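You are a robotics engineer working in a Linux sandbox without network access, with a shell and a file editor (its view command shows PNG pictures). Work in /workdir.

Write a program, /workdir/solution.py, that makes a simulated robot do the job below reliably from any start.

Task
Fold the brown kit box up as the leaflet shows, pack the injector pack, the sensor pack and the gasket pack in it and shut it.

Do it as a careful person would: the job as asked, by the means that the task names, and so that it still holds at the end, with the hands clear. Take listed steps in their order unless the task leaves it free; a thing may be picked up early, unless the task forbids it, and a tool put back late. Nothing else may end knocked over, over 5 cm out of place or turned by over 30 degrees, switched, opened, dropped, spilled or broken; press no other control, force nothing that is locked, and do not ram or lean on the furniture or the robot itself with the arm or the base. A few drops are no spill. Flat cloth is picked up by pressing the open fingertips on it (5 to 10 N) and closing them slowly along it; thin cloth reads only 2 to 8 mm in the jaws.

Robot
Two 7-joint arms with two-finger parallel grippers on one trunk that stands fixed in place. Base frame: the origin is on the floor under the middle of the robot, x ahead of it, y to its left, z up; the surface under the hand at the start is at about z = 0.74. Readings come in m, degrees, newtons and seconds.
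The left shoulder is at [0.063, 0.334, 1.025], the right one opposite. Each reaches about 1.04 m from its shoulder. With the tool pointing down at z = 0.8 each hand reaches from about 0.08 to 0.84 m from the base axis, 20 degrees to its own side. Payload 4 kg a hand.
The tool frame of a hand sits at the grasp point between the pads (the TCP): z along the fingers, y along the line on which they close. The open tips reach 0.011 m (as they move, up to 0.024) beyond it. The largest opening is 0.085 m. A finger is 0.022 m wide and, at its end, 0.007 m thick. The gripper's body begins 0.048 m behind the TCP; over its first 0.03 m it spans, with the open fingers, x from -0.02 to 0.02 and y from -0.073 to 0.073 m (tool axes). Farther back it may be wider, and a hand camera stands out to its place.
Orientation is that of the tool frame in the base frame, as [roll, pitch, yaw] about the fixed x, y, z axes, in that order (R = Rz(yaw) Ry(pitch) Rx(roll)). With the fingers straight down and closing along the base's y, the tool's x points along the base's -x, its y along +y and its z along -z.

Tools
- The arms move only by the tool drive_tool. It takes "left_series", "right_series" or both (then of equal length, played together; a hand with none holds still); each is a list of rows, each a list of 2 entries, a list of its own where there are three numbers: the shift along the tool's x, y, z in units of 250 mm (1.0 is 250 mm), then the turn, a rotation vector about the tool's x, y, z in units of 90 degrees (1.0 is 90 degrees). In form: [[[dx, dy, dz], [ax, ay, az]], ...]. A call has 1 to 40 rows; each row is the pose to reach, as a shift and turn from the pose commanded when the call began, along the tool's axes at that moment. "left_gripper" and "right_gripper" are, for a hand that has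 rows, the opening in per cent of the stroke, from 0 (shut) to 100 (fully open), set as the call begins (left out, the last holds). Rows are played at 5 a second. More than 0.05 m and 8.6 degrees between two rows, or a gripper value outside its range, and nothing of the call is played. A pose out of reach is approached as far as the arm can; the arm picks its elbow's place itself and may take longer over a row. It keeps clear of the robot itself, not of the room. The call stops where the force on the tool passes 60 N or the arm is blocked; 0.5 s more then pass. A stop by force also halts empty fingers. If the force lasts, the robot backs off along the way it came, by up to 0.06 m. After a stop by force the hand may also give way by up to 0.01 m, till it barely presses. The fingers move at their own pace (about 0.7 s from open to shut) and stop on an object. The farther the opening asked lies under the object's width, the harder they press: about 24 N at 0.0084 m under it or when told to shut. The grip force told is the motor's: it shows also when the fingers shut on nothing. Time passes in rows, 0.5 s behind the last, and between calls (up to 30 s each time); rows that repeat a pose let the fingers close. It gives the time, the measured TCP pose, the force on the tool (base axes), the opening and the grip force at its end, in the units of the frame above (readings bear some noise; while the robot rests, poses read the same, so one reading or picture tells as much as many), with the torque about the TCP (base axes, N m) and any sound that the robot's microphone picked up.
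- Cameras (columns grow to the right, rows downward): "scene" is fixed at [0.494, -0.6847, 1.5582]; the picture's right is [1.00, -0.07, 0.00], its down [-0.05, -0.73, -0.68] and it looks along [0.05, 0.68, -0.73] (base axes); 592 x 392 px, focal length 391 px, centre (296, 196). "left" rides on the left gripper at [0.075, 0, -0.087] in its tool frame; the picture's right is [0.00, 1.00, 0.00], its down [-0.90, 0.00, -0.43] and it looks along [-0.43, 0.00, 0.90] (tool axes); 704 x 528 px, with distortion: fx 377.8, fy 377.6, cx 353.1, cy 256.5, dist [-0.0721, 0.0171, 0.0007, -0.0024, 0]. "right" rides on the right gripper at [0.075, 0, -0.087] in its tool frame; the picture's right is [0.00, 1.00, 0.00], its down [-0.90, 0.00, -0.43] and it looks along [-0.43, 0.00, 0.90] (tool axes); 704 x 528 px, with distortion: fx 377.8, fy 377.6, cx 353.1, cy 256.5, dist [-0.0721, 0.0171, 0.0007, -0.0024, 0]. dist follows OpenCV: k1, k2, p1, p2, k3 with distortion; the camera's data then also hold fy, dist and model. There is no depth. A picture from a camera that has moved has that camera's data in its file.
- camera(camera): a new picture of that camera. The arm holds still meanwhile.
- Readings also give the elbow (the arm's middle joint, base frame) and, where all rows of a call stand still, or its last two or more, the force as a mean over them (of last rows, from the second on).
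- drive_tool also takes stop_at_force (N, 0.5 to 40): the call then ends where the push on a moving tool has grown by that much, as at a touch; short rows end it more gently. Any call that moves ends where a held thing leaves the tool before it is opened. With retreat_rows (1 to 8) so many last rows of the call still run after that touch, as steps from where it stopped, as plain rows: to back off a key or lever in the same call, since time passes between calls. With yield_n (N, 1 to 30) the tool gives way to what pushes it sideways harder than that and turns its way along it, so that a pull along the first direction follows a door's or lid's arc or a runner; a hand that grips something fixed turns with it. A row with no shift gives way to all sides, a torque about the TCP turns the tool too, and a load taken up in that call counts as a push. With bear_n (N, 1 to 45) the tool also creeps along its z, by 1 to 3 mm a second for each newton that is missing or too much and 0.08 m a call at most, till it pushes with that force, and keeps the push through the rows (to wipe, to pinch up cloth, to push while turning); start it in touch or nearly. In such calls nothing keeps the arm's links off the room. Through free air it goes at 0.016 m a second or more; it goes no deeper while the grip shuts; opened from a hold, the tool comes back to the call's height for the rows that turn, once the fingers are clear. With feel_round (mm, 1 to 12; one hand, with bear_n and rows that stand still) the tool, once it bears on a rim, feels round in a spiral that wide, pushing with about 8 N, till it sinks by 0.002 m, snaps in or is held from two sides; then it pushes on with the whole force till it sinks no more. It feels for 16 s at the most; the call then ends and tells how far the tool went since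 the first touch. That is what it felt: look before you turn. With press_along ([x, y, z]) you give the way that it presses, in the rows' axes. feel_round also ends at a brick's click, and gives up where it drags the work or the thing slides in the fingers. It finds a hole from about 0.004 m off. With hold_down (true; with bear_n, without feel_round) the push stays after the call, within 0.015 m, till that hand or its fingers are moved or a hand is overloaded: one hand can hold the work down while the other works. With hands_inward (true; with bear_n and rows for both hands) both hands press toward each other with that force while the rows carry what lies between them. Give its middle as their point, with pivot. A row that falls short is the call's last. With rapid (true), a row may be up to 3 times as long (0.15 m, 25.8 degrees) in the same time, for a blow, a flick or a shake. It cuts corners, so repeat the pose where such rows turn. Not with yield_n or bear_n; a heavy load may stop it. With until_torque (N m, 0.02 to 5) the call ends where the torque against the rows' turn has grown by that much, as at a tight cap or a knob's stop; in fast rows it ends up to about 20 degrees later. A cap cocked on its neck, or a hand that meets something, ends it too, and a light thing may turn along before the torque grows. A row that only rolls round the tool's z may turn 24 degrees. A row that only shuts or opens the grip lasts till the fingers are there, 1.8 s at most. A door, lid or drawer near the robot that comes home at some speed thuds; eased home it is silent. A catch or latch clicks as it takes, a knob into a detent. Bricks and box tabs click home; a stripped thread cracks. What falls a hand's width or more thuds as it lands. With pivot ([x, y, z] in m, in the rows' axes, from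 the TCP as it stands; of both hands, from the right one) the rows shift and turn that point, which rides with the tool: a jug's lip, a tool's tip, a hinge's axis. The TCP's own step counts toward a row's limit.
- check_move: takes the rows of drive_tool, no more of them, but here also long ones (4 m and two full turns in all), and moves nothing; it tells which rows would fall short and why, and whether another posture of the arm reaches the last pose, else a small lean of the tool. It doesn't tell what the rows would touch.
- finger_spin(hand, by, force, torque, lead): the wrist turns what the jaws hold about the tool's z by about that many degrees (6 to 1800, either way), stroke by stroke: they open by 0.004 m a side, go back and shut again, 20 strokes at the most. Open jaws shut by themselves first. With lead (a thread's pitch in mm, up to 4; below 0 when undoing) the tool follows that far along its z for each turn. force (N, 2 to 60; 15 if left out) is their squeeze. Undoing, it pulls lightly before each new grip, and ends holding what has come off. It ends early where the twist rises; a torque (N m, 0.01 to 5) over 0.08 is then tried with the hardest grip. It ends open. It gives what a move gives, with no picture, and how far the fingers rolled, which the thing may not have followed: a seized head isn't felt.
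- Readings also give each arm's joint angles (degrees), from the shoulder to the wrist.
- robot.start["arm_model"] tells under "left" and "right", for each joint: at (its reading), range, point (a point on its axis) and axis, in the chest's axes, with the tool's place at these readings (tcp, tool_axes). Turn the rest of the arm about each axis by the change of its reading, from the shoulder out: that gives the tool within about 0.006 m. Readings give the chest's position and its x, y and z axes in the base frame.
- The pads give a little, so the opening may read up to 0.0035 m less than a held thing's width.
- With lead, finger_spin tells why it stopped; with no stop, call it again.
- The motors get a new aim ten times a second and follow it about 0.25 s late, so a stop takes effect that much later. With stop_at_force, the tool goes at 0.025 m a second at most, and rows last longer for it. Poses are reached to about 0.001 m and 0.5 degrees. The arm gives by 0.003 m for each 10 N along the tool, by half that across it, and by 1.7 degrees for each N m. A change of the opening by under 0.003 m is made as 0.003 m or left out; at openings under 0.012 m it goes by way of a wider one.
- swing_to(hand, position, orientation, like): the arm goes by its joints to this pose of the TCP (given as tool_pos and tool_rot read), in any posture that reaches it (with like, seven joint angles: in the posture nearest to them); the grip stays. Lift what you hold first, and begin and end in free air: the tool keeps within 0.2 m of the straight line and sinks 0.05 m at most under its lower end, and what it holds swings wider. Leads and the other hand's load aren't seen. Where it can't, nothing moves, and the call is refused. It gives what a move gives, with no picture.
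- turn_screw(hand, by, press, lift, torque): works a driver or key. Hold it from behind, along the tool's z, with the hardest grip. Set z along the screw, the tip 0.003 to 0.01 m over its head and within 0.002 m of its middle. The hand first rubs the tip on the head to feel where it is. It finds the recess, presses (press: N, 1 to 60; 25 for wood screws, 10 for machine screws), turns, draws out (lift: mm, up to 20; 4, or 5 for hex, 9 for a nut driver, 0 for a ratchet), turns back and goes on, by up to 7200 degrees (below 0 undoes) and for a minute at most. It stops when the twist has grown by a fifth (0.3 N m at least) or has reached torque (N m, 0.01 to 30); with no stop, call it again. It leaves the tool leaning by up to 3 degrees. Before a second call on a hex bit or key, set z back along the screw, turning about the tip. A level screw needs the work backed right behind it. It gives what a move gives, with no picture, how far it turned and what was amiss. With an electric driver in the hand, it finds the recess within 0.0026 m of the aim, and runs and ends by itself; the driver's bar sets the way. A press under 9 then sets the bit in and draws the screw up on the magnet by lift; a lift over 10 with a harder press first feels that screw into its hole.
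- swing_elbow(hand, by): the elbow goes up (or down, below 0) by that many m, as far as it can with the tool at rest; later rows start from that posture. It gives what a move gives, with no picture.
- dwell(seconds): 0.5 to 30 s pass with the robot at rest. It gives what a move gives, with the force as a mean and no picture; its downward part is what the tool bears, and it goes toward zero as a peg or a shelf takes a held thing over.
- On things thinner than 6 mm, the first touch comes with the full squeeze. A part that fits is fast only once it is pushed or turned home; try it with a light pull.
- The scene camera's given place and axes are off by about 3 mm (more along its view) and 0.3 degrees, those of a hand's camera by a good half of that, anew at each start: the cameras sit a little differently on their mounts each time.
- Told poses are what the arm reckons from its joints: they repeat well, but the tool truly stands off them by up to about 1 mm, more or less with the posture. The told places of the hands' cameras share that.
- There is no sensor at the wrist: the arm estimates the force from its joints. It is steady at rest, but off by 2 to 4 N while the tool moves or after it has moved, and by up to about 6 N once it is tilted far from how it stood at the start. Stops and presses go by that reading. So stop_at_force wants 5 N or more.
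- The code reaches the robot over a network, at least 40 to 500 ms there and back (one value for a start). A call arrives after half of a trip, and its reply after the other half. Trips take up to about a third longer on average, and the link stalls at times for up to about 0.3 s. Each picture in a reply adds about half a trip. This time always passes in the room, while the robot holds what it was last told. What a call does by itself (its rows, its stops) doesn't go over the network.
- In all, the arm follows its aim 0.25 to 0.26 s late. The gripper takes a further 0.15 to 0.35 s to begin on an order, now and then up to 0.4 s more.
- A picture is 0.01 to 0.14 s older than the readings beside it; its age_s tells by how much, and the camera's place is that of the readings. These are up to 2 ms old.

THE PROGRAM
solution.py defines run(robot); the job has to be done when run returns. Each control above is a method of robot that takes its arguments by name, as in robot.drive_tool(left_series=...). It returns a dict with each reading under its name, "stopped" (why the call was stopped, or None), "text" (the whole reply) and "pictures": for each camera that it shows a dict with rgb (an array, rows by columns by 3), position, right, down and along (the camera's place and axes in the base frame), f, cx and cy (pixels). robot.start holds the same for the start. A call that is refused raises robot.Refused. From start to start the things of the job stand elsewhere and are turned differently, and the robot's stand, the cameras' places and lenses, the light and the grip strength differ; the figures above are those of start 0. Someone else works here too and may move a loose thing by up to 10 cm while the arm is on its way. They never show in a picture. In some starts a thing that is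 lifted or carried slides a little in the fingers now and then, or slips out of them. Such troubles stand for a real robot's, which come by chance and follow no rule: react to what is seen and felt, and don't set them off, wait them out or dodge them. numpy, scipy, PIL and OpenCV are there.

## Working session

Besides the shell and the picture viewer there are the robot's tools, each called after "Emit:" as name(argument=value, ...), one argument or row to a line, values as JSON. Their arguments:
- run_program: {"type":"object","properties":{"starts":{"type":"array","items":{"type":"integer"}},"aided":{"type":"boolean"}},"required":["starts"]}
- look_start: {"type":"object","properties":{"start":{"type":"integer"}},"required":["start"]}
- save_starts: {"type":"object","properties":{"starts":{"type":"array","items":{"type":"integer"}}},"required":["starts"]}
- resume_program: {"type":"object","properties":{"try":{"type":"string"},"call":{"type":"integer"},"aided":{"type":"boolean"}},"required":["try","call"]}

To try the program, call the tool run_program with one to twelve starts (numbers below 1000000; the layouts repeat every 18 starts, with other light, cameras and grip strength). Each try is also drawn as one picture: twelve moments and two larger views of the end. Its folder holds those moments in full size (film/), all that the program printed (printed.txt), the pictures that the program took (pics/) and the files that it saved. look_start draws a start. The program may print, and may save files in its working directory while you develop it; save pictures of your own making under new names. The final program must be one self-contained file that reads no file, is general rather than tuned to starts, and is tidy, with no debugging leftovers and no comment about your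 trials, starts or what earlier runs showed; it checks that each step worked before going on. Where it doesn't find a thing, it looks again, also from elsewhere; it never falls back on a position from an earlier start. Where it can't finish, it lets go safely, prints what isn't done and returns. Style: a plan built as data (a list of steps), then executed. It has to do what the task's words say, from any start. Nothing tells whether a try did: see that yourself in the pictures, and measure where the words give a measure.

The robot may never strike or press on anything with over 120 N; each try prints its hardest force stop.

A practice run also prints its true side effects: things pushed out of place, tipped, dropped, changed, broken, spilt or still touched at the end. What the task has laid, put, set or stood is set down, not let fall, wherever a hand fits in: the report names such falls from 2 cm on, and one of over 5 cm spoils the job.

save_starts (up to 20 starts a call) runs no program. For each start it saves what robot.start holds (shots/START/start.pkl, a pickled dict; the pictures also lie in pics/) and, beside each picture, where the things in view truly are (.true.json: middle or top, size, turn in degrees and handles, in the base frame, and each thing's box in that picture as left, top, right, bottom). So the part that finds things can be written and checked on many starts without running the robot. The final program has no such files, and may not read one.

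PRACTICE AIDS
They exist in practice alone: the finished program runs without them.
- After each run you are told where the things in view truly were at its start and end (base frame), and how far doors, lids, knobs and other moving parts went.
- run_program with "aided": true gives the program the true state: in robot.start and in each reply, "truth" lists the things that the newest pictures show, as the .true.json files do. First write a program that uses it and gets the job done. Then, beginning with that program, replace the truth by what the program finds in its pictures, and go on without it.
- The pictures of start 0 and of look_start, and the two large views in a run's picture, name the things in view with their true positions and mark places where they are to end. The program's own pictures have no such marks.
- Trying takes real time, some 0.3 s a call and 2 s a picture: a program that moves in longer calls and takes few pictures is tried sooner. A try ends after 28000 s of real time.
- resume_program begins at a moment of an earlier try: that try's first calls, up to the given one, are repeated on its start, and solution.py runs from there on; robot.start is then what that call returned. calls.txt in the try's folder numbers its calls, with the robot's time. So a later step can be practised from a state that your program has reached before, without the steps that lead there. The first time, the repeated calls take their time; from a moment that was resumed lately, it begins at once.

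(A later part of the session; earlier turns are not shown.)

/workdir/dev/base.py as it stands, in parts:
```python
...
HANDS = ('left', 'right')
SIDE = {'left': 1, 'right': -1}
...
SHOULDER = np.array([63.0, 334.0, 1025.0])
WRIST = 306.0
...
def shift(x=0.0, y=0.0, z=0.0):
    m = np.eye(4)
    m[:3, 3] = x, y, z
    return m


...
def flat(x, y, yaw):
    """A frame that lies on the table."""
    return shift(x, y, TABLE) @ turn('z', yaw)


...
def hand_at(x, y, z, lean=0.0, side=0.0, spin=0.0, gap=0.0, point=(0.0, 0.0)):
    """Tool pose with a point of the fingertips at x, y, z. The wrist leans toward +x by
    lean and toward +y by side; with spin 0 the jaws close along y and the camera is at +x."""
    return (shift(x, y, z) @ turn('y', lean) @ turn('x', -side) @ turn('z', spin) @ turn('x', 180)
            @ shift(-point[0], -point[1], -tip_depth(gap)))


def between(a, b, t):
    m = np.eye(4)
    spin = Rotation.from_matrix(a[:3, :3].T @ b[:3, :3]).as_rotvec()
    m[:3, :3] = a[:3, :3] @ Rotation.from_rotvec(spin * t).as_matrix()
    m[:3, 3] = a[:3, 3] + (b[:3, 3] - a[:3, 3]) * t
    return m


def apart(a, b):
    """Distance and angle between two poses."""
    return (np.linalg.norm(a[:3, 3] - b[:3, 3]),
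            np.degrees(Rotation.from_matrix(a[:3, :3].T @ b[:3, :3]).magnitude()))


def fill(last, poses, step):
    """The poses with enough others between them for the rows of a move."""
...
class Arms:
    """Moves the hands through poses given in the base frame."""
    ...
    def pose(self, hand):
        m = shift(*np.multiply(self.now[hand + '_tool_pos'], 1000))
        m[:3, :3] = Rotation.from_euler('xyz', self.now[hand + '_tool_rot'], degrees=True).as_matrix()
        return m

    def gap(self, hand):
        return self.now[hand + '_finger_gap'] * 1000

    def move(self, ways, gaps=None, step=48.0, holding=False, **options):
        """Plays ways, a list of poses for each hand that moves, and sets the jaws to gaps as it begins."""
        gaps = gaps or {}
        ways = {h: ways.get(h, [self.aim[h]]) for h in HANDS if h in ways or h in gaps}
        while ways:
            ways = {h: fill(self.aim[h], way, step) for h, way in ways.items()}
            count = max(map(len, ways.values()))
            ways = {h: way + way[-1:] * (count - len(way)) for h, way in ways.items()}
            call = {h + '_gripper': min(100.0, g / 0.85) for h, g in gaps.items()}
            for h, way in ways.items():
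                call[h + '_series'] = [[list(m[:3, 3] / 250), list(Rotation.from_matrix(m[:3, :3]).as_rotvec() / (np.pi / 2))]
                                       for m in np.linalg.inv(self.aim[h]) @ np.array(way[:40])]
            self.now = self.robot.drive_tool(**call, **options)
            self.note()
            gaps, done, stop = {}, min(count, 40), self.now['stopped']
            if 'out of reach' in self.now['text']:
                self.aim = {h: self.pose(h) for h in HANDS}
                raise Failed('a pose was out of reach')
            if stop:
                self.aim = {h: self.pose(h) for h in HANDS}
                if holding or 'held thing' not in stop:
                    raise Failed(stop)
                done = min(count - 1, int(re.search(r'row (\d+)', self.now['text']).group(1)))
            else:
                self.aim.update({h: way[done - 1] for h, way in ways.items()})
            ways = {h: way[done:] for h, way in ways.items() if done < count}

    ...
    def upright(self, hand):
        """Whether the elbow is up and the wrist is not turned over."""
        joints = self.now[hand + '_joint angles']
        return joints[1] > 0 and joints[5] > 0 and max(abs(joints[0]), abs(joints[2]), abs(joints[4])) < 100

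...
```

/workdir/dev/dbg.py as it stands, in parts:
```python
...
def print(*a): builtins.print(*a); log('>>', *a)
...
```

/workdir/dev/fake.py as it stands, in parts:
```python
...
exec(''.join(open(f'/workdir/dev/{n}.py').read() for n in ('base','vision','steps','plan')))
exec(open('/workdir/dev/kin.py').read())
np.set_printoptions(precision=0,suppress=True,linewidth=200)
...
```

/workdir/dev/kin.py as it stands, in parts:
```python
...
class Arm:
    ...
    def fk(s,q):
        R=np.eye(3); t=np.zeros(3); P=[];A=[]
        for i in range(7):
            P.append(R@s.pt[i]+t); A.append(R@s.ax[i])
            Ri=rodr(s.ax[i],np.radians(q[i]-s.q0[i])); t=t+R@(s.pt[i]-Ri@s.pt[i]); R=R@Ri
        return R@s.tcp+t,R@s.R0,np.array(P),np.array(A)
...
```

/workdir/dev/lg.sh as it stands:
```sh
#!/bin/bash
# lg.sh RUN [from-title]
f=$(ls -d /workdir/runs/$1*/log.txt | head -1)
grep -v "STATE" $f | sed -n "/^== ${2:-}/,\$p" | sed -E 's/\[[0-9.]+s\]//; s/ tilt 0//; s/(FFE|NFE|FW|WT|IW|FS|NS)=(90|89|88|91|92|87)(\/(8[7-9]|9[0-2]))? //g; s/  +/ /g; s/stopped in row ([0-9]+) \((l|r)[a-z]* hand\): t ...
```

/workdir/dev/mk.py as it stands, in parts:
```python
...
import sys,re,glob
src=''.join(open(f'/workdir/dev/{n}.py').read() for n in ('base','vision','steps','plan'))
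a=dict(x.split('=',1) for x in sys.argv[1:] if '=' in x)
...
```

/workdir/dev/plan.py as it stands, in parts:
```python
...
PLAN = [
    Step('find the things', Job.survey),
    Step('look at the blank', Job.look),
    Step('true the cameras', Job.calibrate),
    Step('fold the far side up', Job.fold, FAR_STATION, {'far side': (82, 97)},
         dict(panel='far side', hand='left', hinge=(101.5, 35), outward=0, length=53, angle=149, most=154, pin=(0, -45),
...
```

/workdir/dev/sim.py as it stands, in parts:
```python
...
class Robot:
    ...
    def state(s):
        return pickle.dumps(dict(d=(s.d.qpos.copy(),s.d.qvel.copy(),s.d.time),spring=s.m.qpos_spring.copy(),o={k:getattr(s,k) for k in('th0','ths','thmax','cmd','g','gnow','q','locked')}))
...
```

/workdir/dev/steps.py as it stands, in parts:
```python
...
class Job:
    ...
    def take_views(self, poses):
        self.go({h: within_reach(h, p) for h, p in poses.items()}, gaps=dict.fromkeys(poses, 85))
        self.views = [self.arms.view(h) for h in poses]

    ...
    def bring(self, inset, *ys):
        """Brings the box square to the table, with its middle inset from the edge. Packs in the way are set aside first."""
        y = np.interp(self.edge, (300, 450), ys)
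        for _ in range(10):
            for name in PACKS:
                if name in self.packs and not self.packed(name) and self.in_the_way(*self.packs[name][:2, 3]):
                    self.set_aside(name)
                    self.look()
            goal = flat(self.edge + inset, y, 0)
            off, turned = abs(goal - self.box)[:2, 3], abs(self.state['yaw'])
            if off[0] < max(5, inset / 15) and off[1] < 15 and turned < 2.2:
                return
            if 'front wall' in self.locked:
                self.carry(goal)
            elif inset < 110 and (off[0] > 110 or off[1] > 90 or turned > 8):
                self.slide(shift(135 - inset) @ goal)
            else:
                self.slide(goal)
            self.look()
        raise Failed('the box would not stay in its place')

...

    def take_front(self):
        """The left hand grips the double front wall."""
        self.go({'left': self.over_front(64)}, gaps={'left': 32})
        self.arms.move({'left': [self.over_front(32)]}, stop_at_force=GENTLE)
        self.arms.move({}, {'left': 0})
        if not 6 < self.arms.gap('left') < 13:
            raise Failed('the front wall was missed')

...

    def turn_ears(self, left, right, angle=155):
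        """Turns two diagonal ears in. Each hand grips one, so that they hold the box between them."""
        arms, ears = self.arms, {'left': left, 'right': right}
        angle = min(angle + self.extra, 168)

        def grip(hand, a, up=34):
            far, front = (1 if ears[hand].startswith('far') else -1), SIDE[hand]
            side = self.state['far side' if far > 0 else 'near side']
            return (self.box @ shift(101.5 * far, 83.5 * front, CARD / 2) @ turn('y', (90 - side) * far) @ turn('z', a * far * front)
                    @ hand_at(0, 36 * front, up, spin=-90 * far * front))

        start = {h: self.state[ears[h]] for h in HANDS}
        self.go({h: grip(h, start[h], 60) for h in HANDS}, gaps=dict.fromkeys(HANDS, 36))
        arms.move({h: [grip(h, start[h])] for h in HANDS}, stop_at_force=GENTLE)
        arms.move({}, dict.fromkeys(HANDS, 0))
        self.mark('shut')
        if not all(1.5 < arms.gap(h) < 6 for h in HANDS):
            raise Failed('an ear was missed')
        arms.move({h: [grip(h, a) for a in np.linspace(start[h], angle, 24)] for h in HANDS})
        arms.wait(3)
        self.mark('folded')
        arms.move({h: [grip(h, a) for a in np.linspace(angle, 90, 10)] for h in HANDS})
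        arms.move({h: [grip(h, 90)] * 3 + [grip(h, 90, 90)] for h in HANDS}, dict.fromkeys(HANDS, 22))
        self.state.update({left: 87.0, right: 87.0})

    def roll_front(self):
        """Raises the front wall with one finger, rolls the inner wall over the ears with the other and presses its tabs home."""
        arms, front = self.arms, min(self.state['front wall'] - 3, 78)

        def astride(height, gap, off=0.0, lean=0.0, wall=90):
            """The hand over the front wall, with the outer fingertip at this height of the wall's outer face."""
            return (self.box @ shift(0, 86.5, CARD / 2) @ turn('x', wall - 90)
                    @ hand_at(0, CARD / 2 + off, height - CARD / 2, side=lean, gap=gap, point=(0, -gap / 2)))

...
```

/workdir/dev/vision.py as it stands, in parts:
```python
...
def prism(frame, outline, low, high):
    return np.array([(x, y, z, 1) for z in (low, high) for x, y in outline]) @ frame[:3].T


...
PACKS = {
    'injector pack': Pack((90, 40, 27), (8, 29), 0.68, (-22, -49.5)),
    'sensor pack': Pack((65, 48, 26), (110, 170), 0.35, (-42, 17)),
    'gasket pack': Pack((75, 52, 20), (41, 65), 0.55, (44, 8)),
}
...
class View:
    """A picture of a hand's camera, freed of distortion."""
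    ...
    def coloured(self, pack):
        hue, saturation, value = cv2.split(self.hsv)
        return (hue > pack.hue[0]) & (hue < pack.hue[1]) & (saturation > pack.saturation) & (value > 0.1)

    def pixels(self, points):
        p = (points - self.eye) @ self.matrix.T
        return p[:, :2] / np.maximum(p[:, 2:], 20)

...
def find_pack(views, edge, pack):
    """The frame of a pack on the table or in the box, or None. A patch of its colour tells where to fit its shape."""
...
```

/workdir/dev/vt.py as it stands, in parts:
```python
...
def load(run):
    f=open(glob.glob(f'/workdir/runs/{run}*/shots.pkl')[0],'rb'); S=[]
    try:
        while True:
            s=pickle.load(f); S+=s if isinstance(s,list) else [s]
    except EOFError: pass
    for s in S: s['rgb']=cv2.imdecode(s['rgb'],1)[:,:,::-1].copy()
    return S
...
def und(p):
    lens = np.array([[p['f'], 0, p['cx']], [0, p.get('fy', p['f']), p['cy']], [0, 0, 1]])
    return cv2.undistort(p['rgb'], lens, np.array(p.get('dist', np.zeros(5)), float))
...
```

```bash
cd /workdir; for r in 036_start5 036_start15; do grep -E "^==|>>|!" runs/$r*/log.txt | grep -v "held thing" | cut -c1-140; grep -c swing runs/$r*/joints.txt; done; grep -A6 "== true the" runs/036_start{4,5,15}*/log.txt | grep -v STATE | cut -c1-200 | tail -22
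```

```text
== find the things #0 t=0 edge=None
== look at the blank #6 t=17 edge=352.0
== true the cameras #9 t=22 edge=352.0
== fold the far side up #18 t=32 edge=352.0
== crease the far wing #55 t=98 edge=354.0
== fold the near side up #64 t=123 edge=354.0
== crease the near wing #78 t=156 edge=354.0
== turn two ears in #85 t=178 edge=354.0
== turn the other ears in #95 t=203 edge=352.0
== crease the tuck flap #105 t=230 edge=352.0
== fold the front wall up #117 t=260 edge=352.0
== roll the inner wall in #124 t=284 edge=354.0
  ! #137 heard: click, click
== take the front as locked #140 t=320 edge=352.0
== start the back wall #140 t=320 edge=352.0
== fold the back wall up #154 t=349 edge=354.0
== pack the injector pack #174 t=391 edge=352.0
== pack the sensor pack #207 t=448 edge=354.0
== pack the gasket pack #219 t=472 edge=354.0
== shut the lid #231 t=493 edge=354.0
>> The box is folded, packed and shut.
2
== find the things #0 t=0 edge=None
== look at the blank #6 t=21 edge=456.0
== true the cameras #9 t=26 edge=456.0
== fold the far side up #18 t=40 edge=456.0
== crease the far wing #74 t=162 edge=452.0
== fold the near side up #88 t=201 edge=452.0
== crease the near wing #103 t=241 edge=452.0
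== turn two ears in #115 t=278 edge=452.0
== turn the other ears in #130 t=320 edge=452.0
== crease the tuck flap #140 t=351 edge=452.0
== fold the front wall up #152 t=387 edge=452.0
== roll the inner wall in #159 t=412 edge=452.0
  ! #171 heard: click, click
== take the front as locked #178 t=461 edge=452.0
== start the back wall #178 t=461 edge=452.0
== fold the back wall up #184 t=482 edge=452.0
== pack the injector pack #205 t=536 edge=452.0
== pack the sensor pack #217 t=564 edge=452.0
== pack the gasket pack #229 t=588 edge=452.0
== shut the lid #241 t=616 edge=452.0
>> The box is folded, packed and shut.
2
runs/036_start4/log.txt:== true the cameras #9 t=24 edge=304.0
runs/036_start4/log.txt-  fit    #12 t=27 0.94 at (186,54,8.3) err (0.2,0.5,-0.7)  [0.2s]
runs/036_start4/log.txt-  fit    #12 t=27 0.95 at (191,55,8.6) err (5.4,0.6,-0.4)  [0.2s]
runs/036_start4/log.txt-  fit    #15 t=32 0.92 at (186,52,8.3) err (-0.1,-2.1,-0.7)  [0.2s]
runs/036_start4/log.txt-  fit    #15 t=32 0.93 at (188,51,8.5) err (2.0,-2.8,-0.5)  [0.1s]
runs/036_start4/log.txt-  [491.7  53.8   1.5  -2.    0.8   0.1   1.7   3.9] [2.4] #15 t=32  box [-3.1  0.7] 0.2 tilt 0 l[ 0  0 -1]g85.2 r[-1 -1  0]g85.2
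--
runs/036_start5/log.txt:== true the cameras #9 t=22 edge=352.0
runs/036_start5/log.txt-  fit    #12 t=24 0.94 at (155,191,-22.5) err (0.0,1.4,0.5)  [0.1s]
runs/036_start5/log.txt-  fit    #12 t=24 0.90 at (158,189,-22.6) err (2.6,-1.5,0.4)  [0.2s]
runs/036_start5/log.txt-  fit    #15 t=27 0.91 at (153,189,-22.7) err (-1.8,-0.8,0.3)  [0.2s]
runs/036_start5/log.txt-  fit    #15 t=27 0.93 at (157,188,-22.6) err (1.5,-1.6,0.4)  [0.2s]
runs/036_start5/log.txt-  [508.1 189.2   2.2  -2.7   2.2   0.3   1.7  -0.9] [2.] #15 t=27  box [-1.7  0.1] -0.5 tilt 0 l[-2 -1 -3]g85.2 r[0 0 1]g85.2
--
runs/036_start15/log.txt:== true the cameras #9 t=26 edge=456.0
runs/036_start15/log.txt-  fit    #12 t=29 0.91 at (140,-6,-10.3) err (2.1,0.9,-0.3)  [0.2s]
runs/036_start15/log.txt-  fit    #12 t=29 0.94 at (137,-8,-10.3) err (-1.3,-1.0,-0.3)  [0.2s]
runs/036_start15/log.txt-  fit    #15 t=34 0.91 at (138,-4,-10.4) err (-0.2,2.7,-0.4)  [0.2s]
runs/036_start15/log.txt-  fit    #15 t=34 0.93 at (135,-6,-10.3) err (-2.6,0.9,-0.3)  [0.2s]
runs/036_start15/log.txt-  [593.5  -6.4   0.4   2.9  -0.8  -1.9  -0.1  -0.3] [0.6] #15 t=34  box [-0.7  0.5] 0.4 tilt 0 l[ 1 -2 -1]g85.1 r[-1  1  1]g85.1
```

```bash
cd /workdir; cat dev/vt.py; cat /tmp/t4.py; dev/lg.sh 036_start4 "pack the injector" | head -30; grep -hE "packs .*e\[ *-?[0-9]{2,}" runs/03[3-6]*/log.txt | cut -c1-150 | head -20
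```

```text
import pickle,time,sys,glob
exec(open('/workdir/dev/base.py').read()); exec(open('/workdir/dev/vision.py').read())
np.set_printoptions(precision=1,suppress=True,linewidth=200)
def nm(t): return t['name'].replace('brown kit box','').strip().replace('left','far').replace('right','near').replace('lid wing','wing').replace('lid flap','flap')
def short(k): return {'far wing': 'FWG', 'near wing': 'NWG'}.get(k) or ''.join(w[0] for w in k.split()).upper()
def load(run):
    f=open(glob.glob(f'/workdir/runs/{run}*/shots.pkl')[0],'rb'); S=[]
    try:
        while True:
            s=pickle.load(f); S+=s if isinstance(s,list) else [s]
    except EOFError: pass
    for s in S: s['rgb']=cv2.imdecode(s['rgb'],1)[:,:,::-1].copy()
    return S
def tstate(ts,st=None):
    st=dict(st or {h:0.0 for h in HINGES})
    for t in ts:
        n=nm(t)
        if n=='': st.update(x=t['centre'][0]*1000,y=t['centre'][1]*1000,yaw=t['yaw']%360-180)
        elif 'now' in t: st[n]=t['now']
    return st
def und(p):
    lens = np.array([[p['f'], 0, p['cx']], [0, p.get('fy', p['f']), p['cy']], [0, 0, 1]])
    return cv2.undistort(p['rgb'], lens, np.array(p.get('dist', np.zeros(5)), float))
def draw(p,st,z=1):
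    v=View(p); im=cv2.resize(und(p)[:,:,::-1],None,fx=z,fy=z,interpolation=cv2.INTER_CUBIC)
    im=(255*(im/255)**0.8).astype(np.uint8)
    if st:
      F=panel_frames(st)
      for n,pp in PANELS.items():
        q=v.pixels(prism(F[n],pp[3],0,0)[:len(pp[3])])
        cv2.polylines(im,[np.int32(((q+.5)*z-.5)*16)],True,(0,0,255),1,cv2.LINE_AA,4)
    return im
exec(open('/workdir/dev/vt.py').read())
import collections
res=collections.defaultdict(list); T0=time.time(); n=0
for run in sys.argv[1:]:
  S=load(run)
  for s in S[::3]:
    v=View(s); T={t['name']:t for t in s['truth']}; n+=1
    for name,p in PACKS.items():
        f=find_pack([v],s['edge'] or 350,p)
        if name in T:
            c=np.array(T[name]['centre'])*1000; pts=prism(flat(c[0],c[1],T[name]['yaw']),[(x*p.size[0]/2,y*p.size[1]/2) for x in(-1,1) for y in(-1,1)],0,p.size[2]); q=v.pixels(pts).astype(int)
            vis=all(0<=a<704 and 0<=b<528 and v.clear[b,a] for a,b in q)
            if f is None:
                if vis: print(run,s['call'],name,'MISSED',c)
                continue
            e=np.r_[f[:2,3]-c[:2],(heading(f)-T[name]['yaw']+90)%180-90]; res[run,name].append(e)
            if abs(e).max()>6: print(run,s['call'],name,'vis',vis,'err',e)
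        elif f is not None: print(run,s['call'],name,'untold',f[:2,3])
for k,e in res.items(): print(k,len(e),np.mean(e,0),np.std(e,0))
print((time.time()-T0)/n,'s per view')
== pack the injector pack #280 t=671 edge=304.0
 packs inj [614.8 442. ] e[2.8 1. 0. ]
 packs inj [613.8 440.5] e[ 1.8 -0.5 -0.7]
 held #293 t=694 BW=34 FWG=95 F=57 NWG=97 box [-2.2 -0.2] 0.1 l[0 0 2]g39.2 r[-1 -1 -2]g85.2
 ! #295 left hand out of reach, approached as far as the arm can: row 27 (row 27: the arm would meet the other arm; short by 0.02 m and 0.0 degrees)
>> pack the injector pack: a pose was out of reach
 fit #301 NONE true (array([ 300., -302.]), np.float64(-84.0))
 fit #304 NONE true (array([ 302., -302.]), np.float64(-84.0))
 fit #307 NONE true (array([ 308., -305.]), np.float64(-80.0))
 fit #307 NONE true (array([ 308., -305.]), np.float64(-80.0))
 fit #307 NONE true (array([ 308., -305.]), np.float64(-80.0))
 fit #310 t=724 0.78 at (9,-305,-82.0) err (2.7,-0.6,-0.0) FBE=90 NBE=90 BW=34 FWG=96/95 NWG=98/97 F=57/57 
 fit #310 t=724 0.78 at (9,-305,-81.9) err (3.0,-0.6,0.1) FBE=90 NBE=90 BW=34 FWG=96/95 NWG=98/97 F=57/57 
 fit #310 NONE true (array([ 310., -304.]), np.float64(-82.0))
 fit #315 t=735 0.86 at (14,-306,-79.8) err (0.8,-0.4,0.2) FBE=89/88 NBE=88 BW=54 FWG=96/95 NWG=97/97 F=57/57 
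 ! #316 left hand out of reach, approached as far as the arm can: row 5 (row 5: the arm would meet the other arm; short by 0.011 m and 6.0 degrees)
>> pack the injector pack: a pose was out of reach
 fit #324 t=755 0.86 at (16,-306,-80.0) err (1.6,-0.8,-0.0) FBE=90/88 NBE=89 BW=52 L=3/2 FWG=95/95 NWG=97/97 F=57/57 
 ! #325 left hand out of reach, approached as far as the arm can: row 5 (row 5: the arm would meet the other arm; short by 0.012 m and 7.0 degrees)
>> pack the injector pack: a pose was out of reach
 fit #333 t=775 0.87 at (17,-305,-80.3) err (1.1,-0.1,-0.3) FBE=88/88 NBE=89 BW=50 L=7/2 FWG=95/95 NWG=97/97 F=57/57 
 ! #334 left hand out of reach, approached as far as the arm can: row 5 (row 5: the arm would meet the other arm; short by 0.011 m and 6.0 degrees)
>> pack the injector pack: a pose was out of reach
 ! #339 left hand out of reach, approached as far as the arm can: row 7 (row 7: the arm would meet the other arm; short by 0.015 m and 0.0 degrees)
 ! #341 left hand out of reach, approached as far as the arm can: row 1 (row 1: the arm would meet the other arm; short by 0.011 m and 0.0 degrees)
 ! #343 left hand out of reach, approached as far as the arm can: row 1 (row 1: the arm would meet the other arm; short by 0.009 m and 0.0 degrees)
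>> Stopped (pack the injector pack). Not done: pack the injector pack; pack the sensor pack; pack the gasket pack; shut the lid
  packs  inj [589.1 458.1] e[ 0.1 -1.9] 2 | sen [700.2 510.8] e[12.2 -3.2] 90
  packs  inj [589.1 458. ] e[ 0.1 -2. ] 0 | sen [700.1 510.7] e[12.1 -3.3] 90
  packs  inj [588.3 457.9] e[-0.7 -2.1] 2 | sen [699.8 511.1] e[11.8 -2.9] -89
  packs  inj [588.1 458.1] e[-0.9 -1.9] 0 | sen [699.9 511. ] e[11.9 -3. ] 89
  packs  gas [ 836.5 -751.9] e[ 330.5 -327.9  -10. ]
  packs  inj [306.7 114.3] e[-357.3 -232.7   24.6]
  packs  inj [306.8 113.5] e[-305.2 -326.5  -90. ]
  packs  inj [306.  111.3] e[-306.  -328.7  -90. ]
  packs  inj [306.2 112.3] e[-336.8 -388.7  -85.2]
  packs  inj [311.6  35.8] e[-223.4 -503.2  -90. ]
  packs  inj [ 302.  -132.3] e[-310.  -573.3   84.2]
  packs  inj [ 280.2 -109.4] e[-331.8 -550.4   71.5]
```

```bash
cd /workdir; sed -n '/== pack the inj/,$p' runs/036_start4*/joints.txt | head -24; ls runs/036_start4/ runs/036_start4/film; sed -n '290,302p' runs/036_start4/calls.txt; cat > /tmp/a.py <<'E'
exec(open('/workdir/dev/vt.py').read())
S=load('036_start4')
ims=[]
for c in (120,121,247,248,279,280):
    for s in S:
        if s['call']==c:
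            v=View(s); f=find_pack([v],s['edge'],PACKS['injector pack']); print(c,s['hand'],None if f is None else f[:2,3])
            if f is not None and f[0,3]<400:
                im=und(s)[:,:,::-1].copy(); q=v.pixels(prism(f,[(-45,-20),(45,-20),(45,20),(-45,20)],0,27))
                cv2.polylines(im,[cv2.convexHull(np.int32(q))],True,(0,0,255),1)
                m=v.coloured(PACKS['injector pack']); im2=im.copy(); im2[m]=(0,255,0)
                ims.append(np.hstack([im,im2]))
cv2.imwrite('/tmp/a.png',np.vstack(ims[:2]))
E
python3 /tmp/a.py
```

```text
== pack the injector pack
281 drive [ -59   27 -108   85   44   84  -43] [-16  -1 -25  86   4  70  -9]
284 drive [-57  43 -94  90  43  92 -36] [ 14  21 -39 125  20  40   5]
286 drive [ -59   27 -107   85   44   84  -43] [-17  -1 -26  86   4  70  -9]
289 drive [-41  65 -74  73  61  84 -26] [-23  14 -19  92   4  75   3]
291 drive [-41  70 -71  77  66  77 -29] [-23  14 -19  92   4  75   3]
292 drive [-41  72 -69  78  67  74 -30] [-23  14 -19  92   4  75   3]
293 drive [-41  72 -69  78  67  74 -30] [-23  14 -19  92   4  75   3]
294 drive [-41  71 -69  78  66  75 -29] [-23  14 -19  92   4  75   3]
295 drive [ 48  77 -63  30  60  88 -75] [-23  14 -19  92   4  75   3]
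296 drive [ 48  77 -63  30  60  88 -75] [-23  14 -19  92   4  75   3]
297 drive [ 52  73 -62  22  58  96 -70] [-22  12 -19  81   4  87   3]
298 drive [ 58  63 -64  21  57 106 -77] [-22  12 -19  81   4  87   3]
299 drive [-28  46 -95  88  46  95 -63] [ 17  27 -30  75  13  81 -46]
302 drive [ -37   45 -100   94   44   94  -63] [ 12  21 -31  84  11  78 -44]
305 drive [ -51   36 -115   85   55   95  -52] [-12   0 -20  86   4  71  -9]
308 drive [ -43   29 -114   83   41  101  -62] [ -4  -3 -29  84   5  85 -24]
311 drive [ 40  52 -68  49  47 101 -86] [-22  -1  -2 108   0  73  20]
314 drive [ 46  50 -65  36  47 110 -80] [-22  -3  -2  99   0  84  20]
315 swing [ 46  50 -65  36  47 110 -80] [ -7  -1 -16  86   4  71  -9]
316 drive [ 51  56 -64  25  52 111 -49] [ -7  -1 -16  86   4  70  -9]
317 drive [ 51  56 -64  25  52 111 -49] [ -7  -1 -16  86   4  70  -9]
318 drive [ 61  49 -56  20  45 118 -55] [ -7  -3 -16  76   3  82  -8]
319 drive [ 61  49 -56  20  45 118 -55] [ -7  -3 -16  76   3  82  -8]
runs/036_start4/:
calls.txt
film
film.png
joints.txt
log.txt
pics
printed.txt
shots.pkl
solution.py

runs/036_start4/film:
00_0s.png
01_32s.png
02_71s.png
03_103s.png
04_133s.png
05_181s.png
06_256s.png
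07_320s.png
08_401s.png
09_504s.png
10_694s.png
11_796s.png
290 688.0 s camera
291 689.6 s drive_tool
292 691.6 s drive_tool
293 693.8 s drive_tool
294 694.8 s drive_tool
295 701.1 s drive_tool
296 703.0 s drive_tool
297 704.8 s drive_tool
298 706.4 s drive_tool
299 710.3 s drive_tool
300 710.6 s camera
301 711.1 s camera
302 714.9 s drive_tool
120 left None
121 right [308.  112.4]
247 left None
248 right [313.5  36.4]
279 left None
280 right [ 282.  -109.5]
```

View /tmp/a.png

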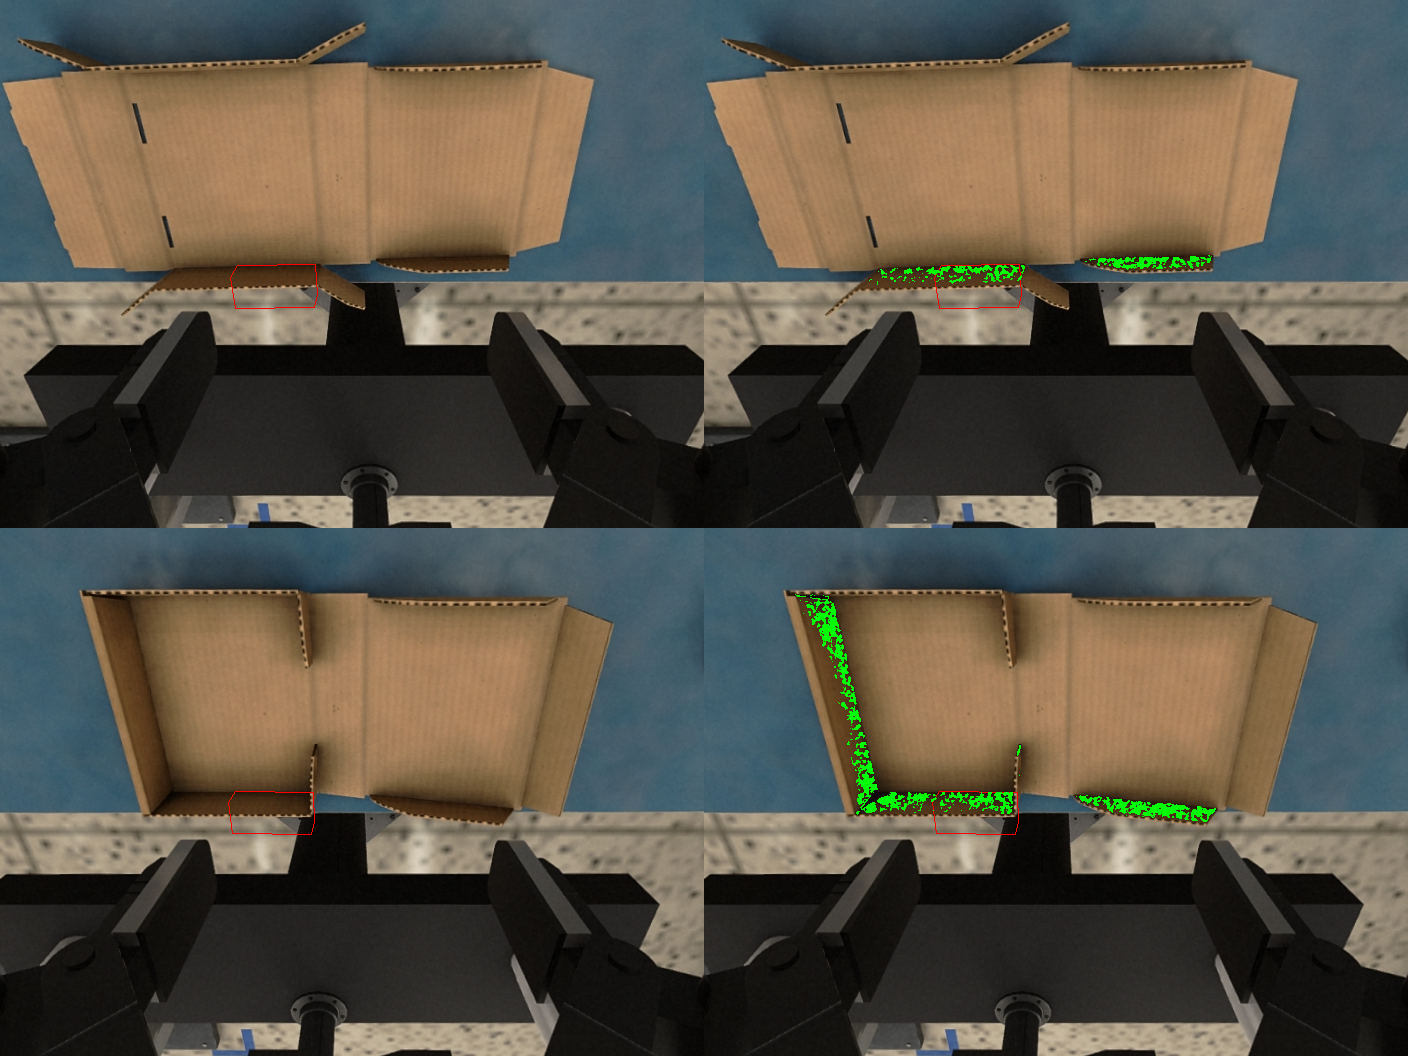

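```bash
cd /workdir; cat > dev/iksim.py <<'E'
"""Fake robot with a model of the arm's differential IK."""
import sys,inspect,pickle,json,glob,re
exec(''.join(open(f'/workdir/dev/{n}.py').read() for n in ('base','vision','steps','plan')))
exec(open('/workdir/dev/kin.py').read())
np.set_printoptions(precision=0,suppress=True,linewidth=200)
START=pickle.load(open('/workdir/shots/0/start.pkl','rb')); ARM={h:Arm(START,h) for h in HANDS}
PAR=dict(w=np.ones(7),lam=1e-3,scale=1000,sub=2)
def fkpose(h,q):
    p,R,_,_=ARM[h].fk(q); m=np.eye(4); m[:3,:3]=R; m[:3,3]=p; return m
def dik(h,q,pose):
    a=ARM[h]; q=np.array(q,float); Wi=1/np.asarray(PAR['w'],float)
    for k in range(40):
        p1,R1,P,A=a.fk(q); s=PAR['scale']
        e=np.r_[(pose[:3,3]-p1)/s,Rot.from_matrix(pose[:3,:3]@R1.T).as_rotvec()]
        if np.abs(e[:3]).max()*s<0.3 and abs(e[3:]).max()<2e-3: break
        J=np.vstack([np.cross(A,p1-P).T/s,A.T]); w=Wi.copy()
        for _ in range(3):
            dq=(w[:,None]*J.T)@np.linalg.solve((J*w)@J.T+PAR['lam']**2*np.eye(6),e)
            hit=((q<=a.rng[:,0]+.01)&(dq<0))|((q>=a.rng[:,1]-.01)&(dq>0))
            if not hit.any(): break
            w[hit]=0
        dq*=min(1,0.15/np.abs(dq).max())
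        q=np.clip(q+np.degrees(dq),a.rng[:,0],a.rng[:,1])
    return q,np.linalg.norm(e[:3])*s+np.linalg.norm(e[3:])*300
def swivel(h,q):
    p,R,P,A=ARM[h].fk(q); S=SHOULDER*[1,SIDE[h],1]; Wr=p-R[:,2]*WRIST; d=(Wr-S)/np.linalg.norm(Wr-S)
    up=np.array([0,0,1.])-d*d[2]; up/=np.linalg.norm(up); out=np.cross(up,d)*SIDE[h]; e=P[3]-S
    return np.degrees(np.arctan2(e@out,e@up))
def with_swivel(h,q,target):
    pose=fkpose(h,q); q=np.array(q,float)
    for _ in range(200):
        s0=swivel(h,q)
        if abs(s0-target)<.5: break
        p1,R1,P,A=ARM[h].fk(q); J=np.vstack([np.cross(A,p1-P).T/1000,A.T]); n=np.linalg.svd(J)[2][-1]
        d=swivel(h,q+n)-s0; q,_=dik(h,q+n*np.clip((target-s0)/d,-4,4),pose)
    return q
def solve(h,pose,sw=0,q=(0,30,0,85,0,70,0)):
    q=np.array(q,float)
    for p in fill(fkpose(h,q),[pose],25): q,e=dik(h,q,p)
    return with_swivel(h,q,sw)
class R:
    class Refused(Exception): pass
    def __init__(s,q,gaps=None):
        s.q={h:np.array(q[h],float) for h in HANDS}; s.P={h:fkpose(h,s.q[h]) for h in HANDS}; s.g={h:85. for h in HANDS}
        s.t=0; s.calls=0; s.trace={h:[] for h in HANDS}; s.ends=[]; s.start=s.reply()
    def reply(s):
        r=dict(stopped=None,text='',time=s.t); s.calls+=1; s.t+=.4
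        names=[f.function for f in inspect.stack(0)[:9]]
        for h in HANDS:
            r[h+'_tool_pos']=s.P[h][:3,3]/1000; r[h+'_tool_rot']=Rotation.from_matrix(s.P[h][:3,:3]).as_euler('xyz',degrees=True)
            g=s.g[h]
            if g==0: g=3 if 'turn_ears' in names else 9 if ('take_front' in names or 'roll_front' in names) else 0
            elif 'pick' in names or 'pack' in names or 'set_aside' in names: g=g+5
            r[h+'_finger_gap']=g/1000; r[h+'_joint angles']=list(s.q[h]); r[h+'_elbow']=ARM[h].fk(s.q[h])[2][3]/1000
        s.ends.append({h:s.q[h].copy() for h in HANDS})
        return r
    def drive_tool(s,**k):
        n=0
        for h in HANDS:
            if h+'_gripper' in k: s.g[h]=k[h+'_gripper']*.85; assert 0<=k[h+'_gripper']<=100
            rows=k.get(h+'_series')
            if rows:
                assert len(rows)<=40; last=p0=s.P[h]; n=len(rows)
                for d,a in rows:
                    m=shift(*np.multiply(d,250)); m[:3,:3]=Rotation.from_rotvec(np.multiply(a,np.pi/2)).as_matrix(); p=p0@m
                    dd,aa=apart(last,p); assert dd<=50 and aa<=8.6,(dd,aa); q0=s.q[h]
                    for i in range(PAR['sub']): s.q[h],e=dik(h,s.q[h],between(last,p,(i+1)/PAR['sub']))
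                    s.trace[h].append((*s.q[h],e,abs(s.q[h]-q0).max(),s.calls)); last=p
                s.P[h]=last
        s.t+=n*.2+.5
        return s.reply()
    def swing_to(s,hand,position,orientation,like):
        m=shift(*np.multiply(position,1000)); m[:3,:3]=Rotation.from_euler('xyz',orientation,degrees=True).as_matrix(); s.P[hand]=m; s.q[hand]=solve(hand,m); s.t+=5; return s.reply()
    def swing_elbow(s,hand,by):
        s.q[hand]=with_swivel(hand,s.q[hand],0); s.t+=2; return s.reply()
    def dwell(s,seconds): s.t+=seconds; return s.reply()
def joints(run):
    J={}
    for l in open(glob.glob(f'/workdir/runs/{run}*/joints.txt')[0]):
        if l[0]!='=':
            v=list(map(int,re.findall(r'-?\d+',l))); J[v[0]]={'left':np.array(v[1:8],float),'right':np.array(v[8:15],float),'kind':l.split()[1]}
    return J
E
cat > /tmp/b.py <<'E'
exec(open('/workdir/dev/iksim.py').read())
def replay(run,call,title,x,y,yaw,edge,n):
    J=joints(run); r=R(J[call]); j=Job(r); j.edge=edge; j.state.update(x=edge+x,y=y,yaw=yaw,**{'far side':90,'far wing':96}); st=[s for s in PLAN if s.title==title][0]
    st.action(j,**st.how); j.take_views({h: flat(edge+x,y,0) @ hand_at(20,125*SIDE[h],280) for h in HANDS})
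    ks=[k for k in sorted(J) if k>call][:n]
    for k,e in zip(ks,r.ends[1:]): print(k,J[k]['left'],J[k]['right'],'|',e['left'],e['right'])
Arms.view=lambda s,h:None
for w in ([1]*7,):
    PAR['w']=w
    replay('036_start12',51,'fold the near side up',121,95,.4,402,7)
    replay('036_start12',60,'crease the near wing',124,96,2.1,404,5)
    replay('036_start4',209,'start the back wall',55,110,0,304,1)
    replay('036_start4',94,'crease the near wing',124,148,1.8,304,5)
    replay('036_start4',139,'turn two ears in',124,148,1.8,304,8)
E
python3 /tmp/b.py
```

```text
54 [-12.  53. -23.  97. -20.  41.   9.] [  89.   52.   43.  131.   42.  -32. -107.] | [-11.  54. -22.  97. -20.  41.  10.] [  90.   52.   43.  131.   42.  -32. -107.]
55 [-12.  53. -23.  97. -20.  41.   9.] [  71.   45.   36.  119.   67.  -24. -117.] | [-11.  54. -22.  97. -20.  41.  10.] [  70.   45.   35.  119.   66.  -23. -116.]
56 [-12.  53. -23.  97. -20.  40.   9.] [  70.   45.   36.  119.   66.  -24. -116.] | [-11.  54. -22.  97. -20.  41.  10.] [  70.   45.   35.  119.   66.  -23. -116.]
57 [-12.  53. -23.  97. -20.  40.   9.] [  70.   46.   36.  119.   66.  -25. -116.] | [-11.  43. -22.  95. -20.  52.   5.] [  74.   27.   28.  123.  107.   -9. -157.]
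58 [-12.  53. -23.  97. -20.  40.   9.] [  70.   46.   36.  118.   66.  -25. -116.] | [  7.  27. -10.  73.   5.  81. -16.] [  60.   63.  106.   57.  107. -117. -175.]
63 [ 13.  60. -23.  76. -17.  41. -15.] [  84.   53.   54.  143.   56.  -30. -103.] | [ 12.  61. -23.  76. -17.  41. -16.] [  37.   42.  -13.  141.  127.   30. -171.]
64 [ 12.  60. -23.  76. -17.  40. -15.] [  62.   48.   51.  115.  120.  -38. -152.] | [ 12.  61. -23.  76. -17.  41. -16.] [  60.   46.   47.  114.  124.  -35. -155.]
65 [ 12.  60. -23.  76. -17.  40. -15.] [  62.   48.   51.  115.  120.  -38. -152.] | [ 12.  61. -23.  76. -17.  41. -16.] [  60.   46.   47.  114.  124.  -35. -155.]
66 [ 13.  52. -22.  75. -18.  50. -20.] [  88.   33.   70.  129.  128.  -30. -160.] | [ 13.  53. -23.  74. -17.  50. -21.] [  86.   30.   65.  129.  133.  -27. -165.]
67 [  6.  27. -11.  72.   5.  82. -17.] [  59.   63.  106.   56.  105. -118. -175.] | [  6.  27. -11.  72.   5.  82. -16.] [  60.   63.  106.   57.  106. -117. -175.]
212 [-29.  33. -60. 119.   8.  37. -99.] [  56.   45.  -36.  140.   93.   49. -175.] | [ -11.   50.  -39.  131.    7.   -2. -111.] [107.  47.  35. 142.  -3.  -7. -79.]
97 [ -4.  59. -44. 101.  13.  25. -37.] [ 95.  44.  31. 143.   0. -10. -72.] | [ -3.  59. -44. 101.  13.  24. -37.] [ 97.  45.  35. 143.  19. -11. -90.]
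98 [ -4.  59. -44. 101.  13.  24. -37.] [ 49.  35.   7. 123.   6.  16. -48.] | [ -3.  59. -44. 101.  13.  24. -37.] [ 42.  35.  -2. 123.  23.  17. -64.]
99 [ -4.  59. -44. 101.  13.  24. -37.] [ 50.  35.   7. 123.   6.  16. -48.] | [ -3.  59. -44. 101.  13.  24. -37.] [ 42.  35.  -2. 123.  23.  17. -64.]
100 [ -6.  50. -49. 100.   8.  35. -38.] [ 88.  18.  35. 132.  11.  22. -64.] | [ -6.  50. -49.  99.   9.  35. -39.] [ 74.  17.  18. 132.  26.  24. -78.]
101 [-30.  19. -51.  92.  15.  77. -24.] [ 55.  31.  24.  66. -12.  85. -33.] | [-29.  19. -51.  92.  15.  77. -23.] [ 46.  30.   8.  66.  -4.  84. -39.]
142 [   3.   21.  -15.  135.    8.   28. -153.] [ 44.  53.  17.  65. -15.  64.  88.] | [-159.  117.   30.  132.  -47.   48.  158.] [ 48.  51.  22.  71. -20.  62.  68.]
143 [   4.   25.  -14.  137.   12.   22. -156.] [ 44.  55.  17.  66. -17.  62.  89.] | [-162.  120.   28.  133.  -51.   42.  161.] [ 48.  53.  22.  72. -20.  59.  68.]
144 [   5.   25.  -13.  137.   12.   22. -157.] [ 44.  55.  17.  66. -17.  62.  89.] | [-162.  120.   28.  133.  -51.   42.  161.] [ 48.  53.  22.  72. -20.  59.  68.]
145 [-18.  47. -63. 126.  58.  48. -22.] [ 64.  65.  54.  62. -50.  76. -78.] | [-174.  121.   41.  132.  136.  -38.  141.] [ 65.  65.  55.  63. -50.  74. -79.]
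146 [-18.  47. -63. 126.  58.  48. -22.] [ 64.  65.  54.  62. -50.  76. -79.] | [-174.  121.   41.  132.  136.  -38.  141.] [ 65.  65.  55.  63. -50.  74. -79.]
147 [-18.  40. -50. 125.  46.  40. -66.] [ 62.  58.  44.  72. -40.  66. -14.] | [-159.  126.   41.  137.  121.  -50.   92.] [ 63.  57.  43.  74. -40.  64. -14.]
148 [-24.  34. -58. 121.  36.  48. -58.] [ 62.  54.  45.  70. -37.  72. -16.] | [-154.  121.   47.  133.  132.  -60.   85.] [ 63.  53.  45.  71. -37.  70. -16.]
149 [-40.  27. -71.  91.  25.  80. -34.] [ 69.  36.  52.  67. -27.  89. -22.] | [-175.   -9.  175.   98.  175.  -73.  172.] [ 69.  36.  52.  67. -27.  89. -22.]<string>:22: RuntimeWarning: divide by zero encountered in scalar divide
<string>:139: UserWarning: Gimbal lock detected. Setting third angle to zero since it is not possible to uniquely determine all angles.
```

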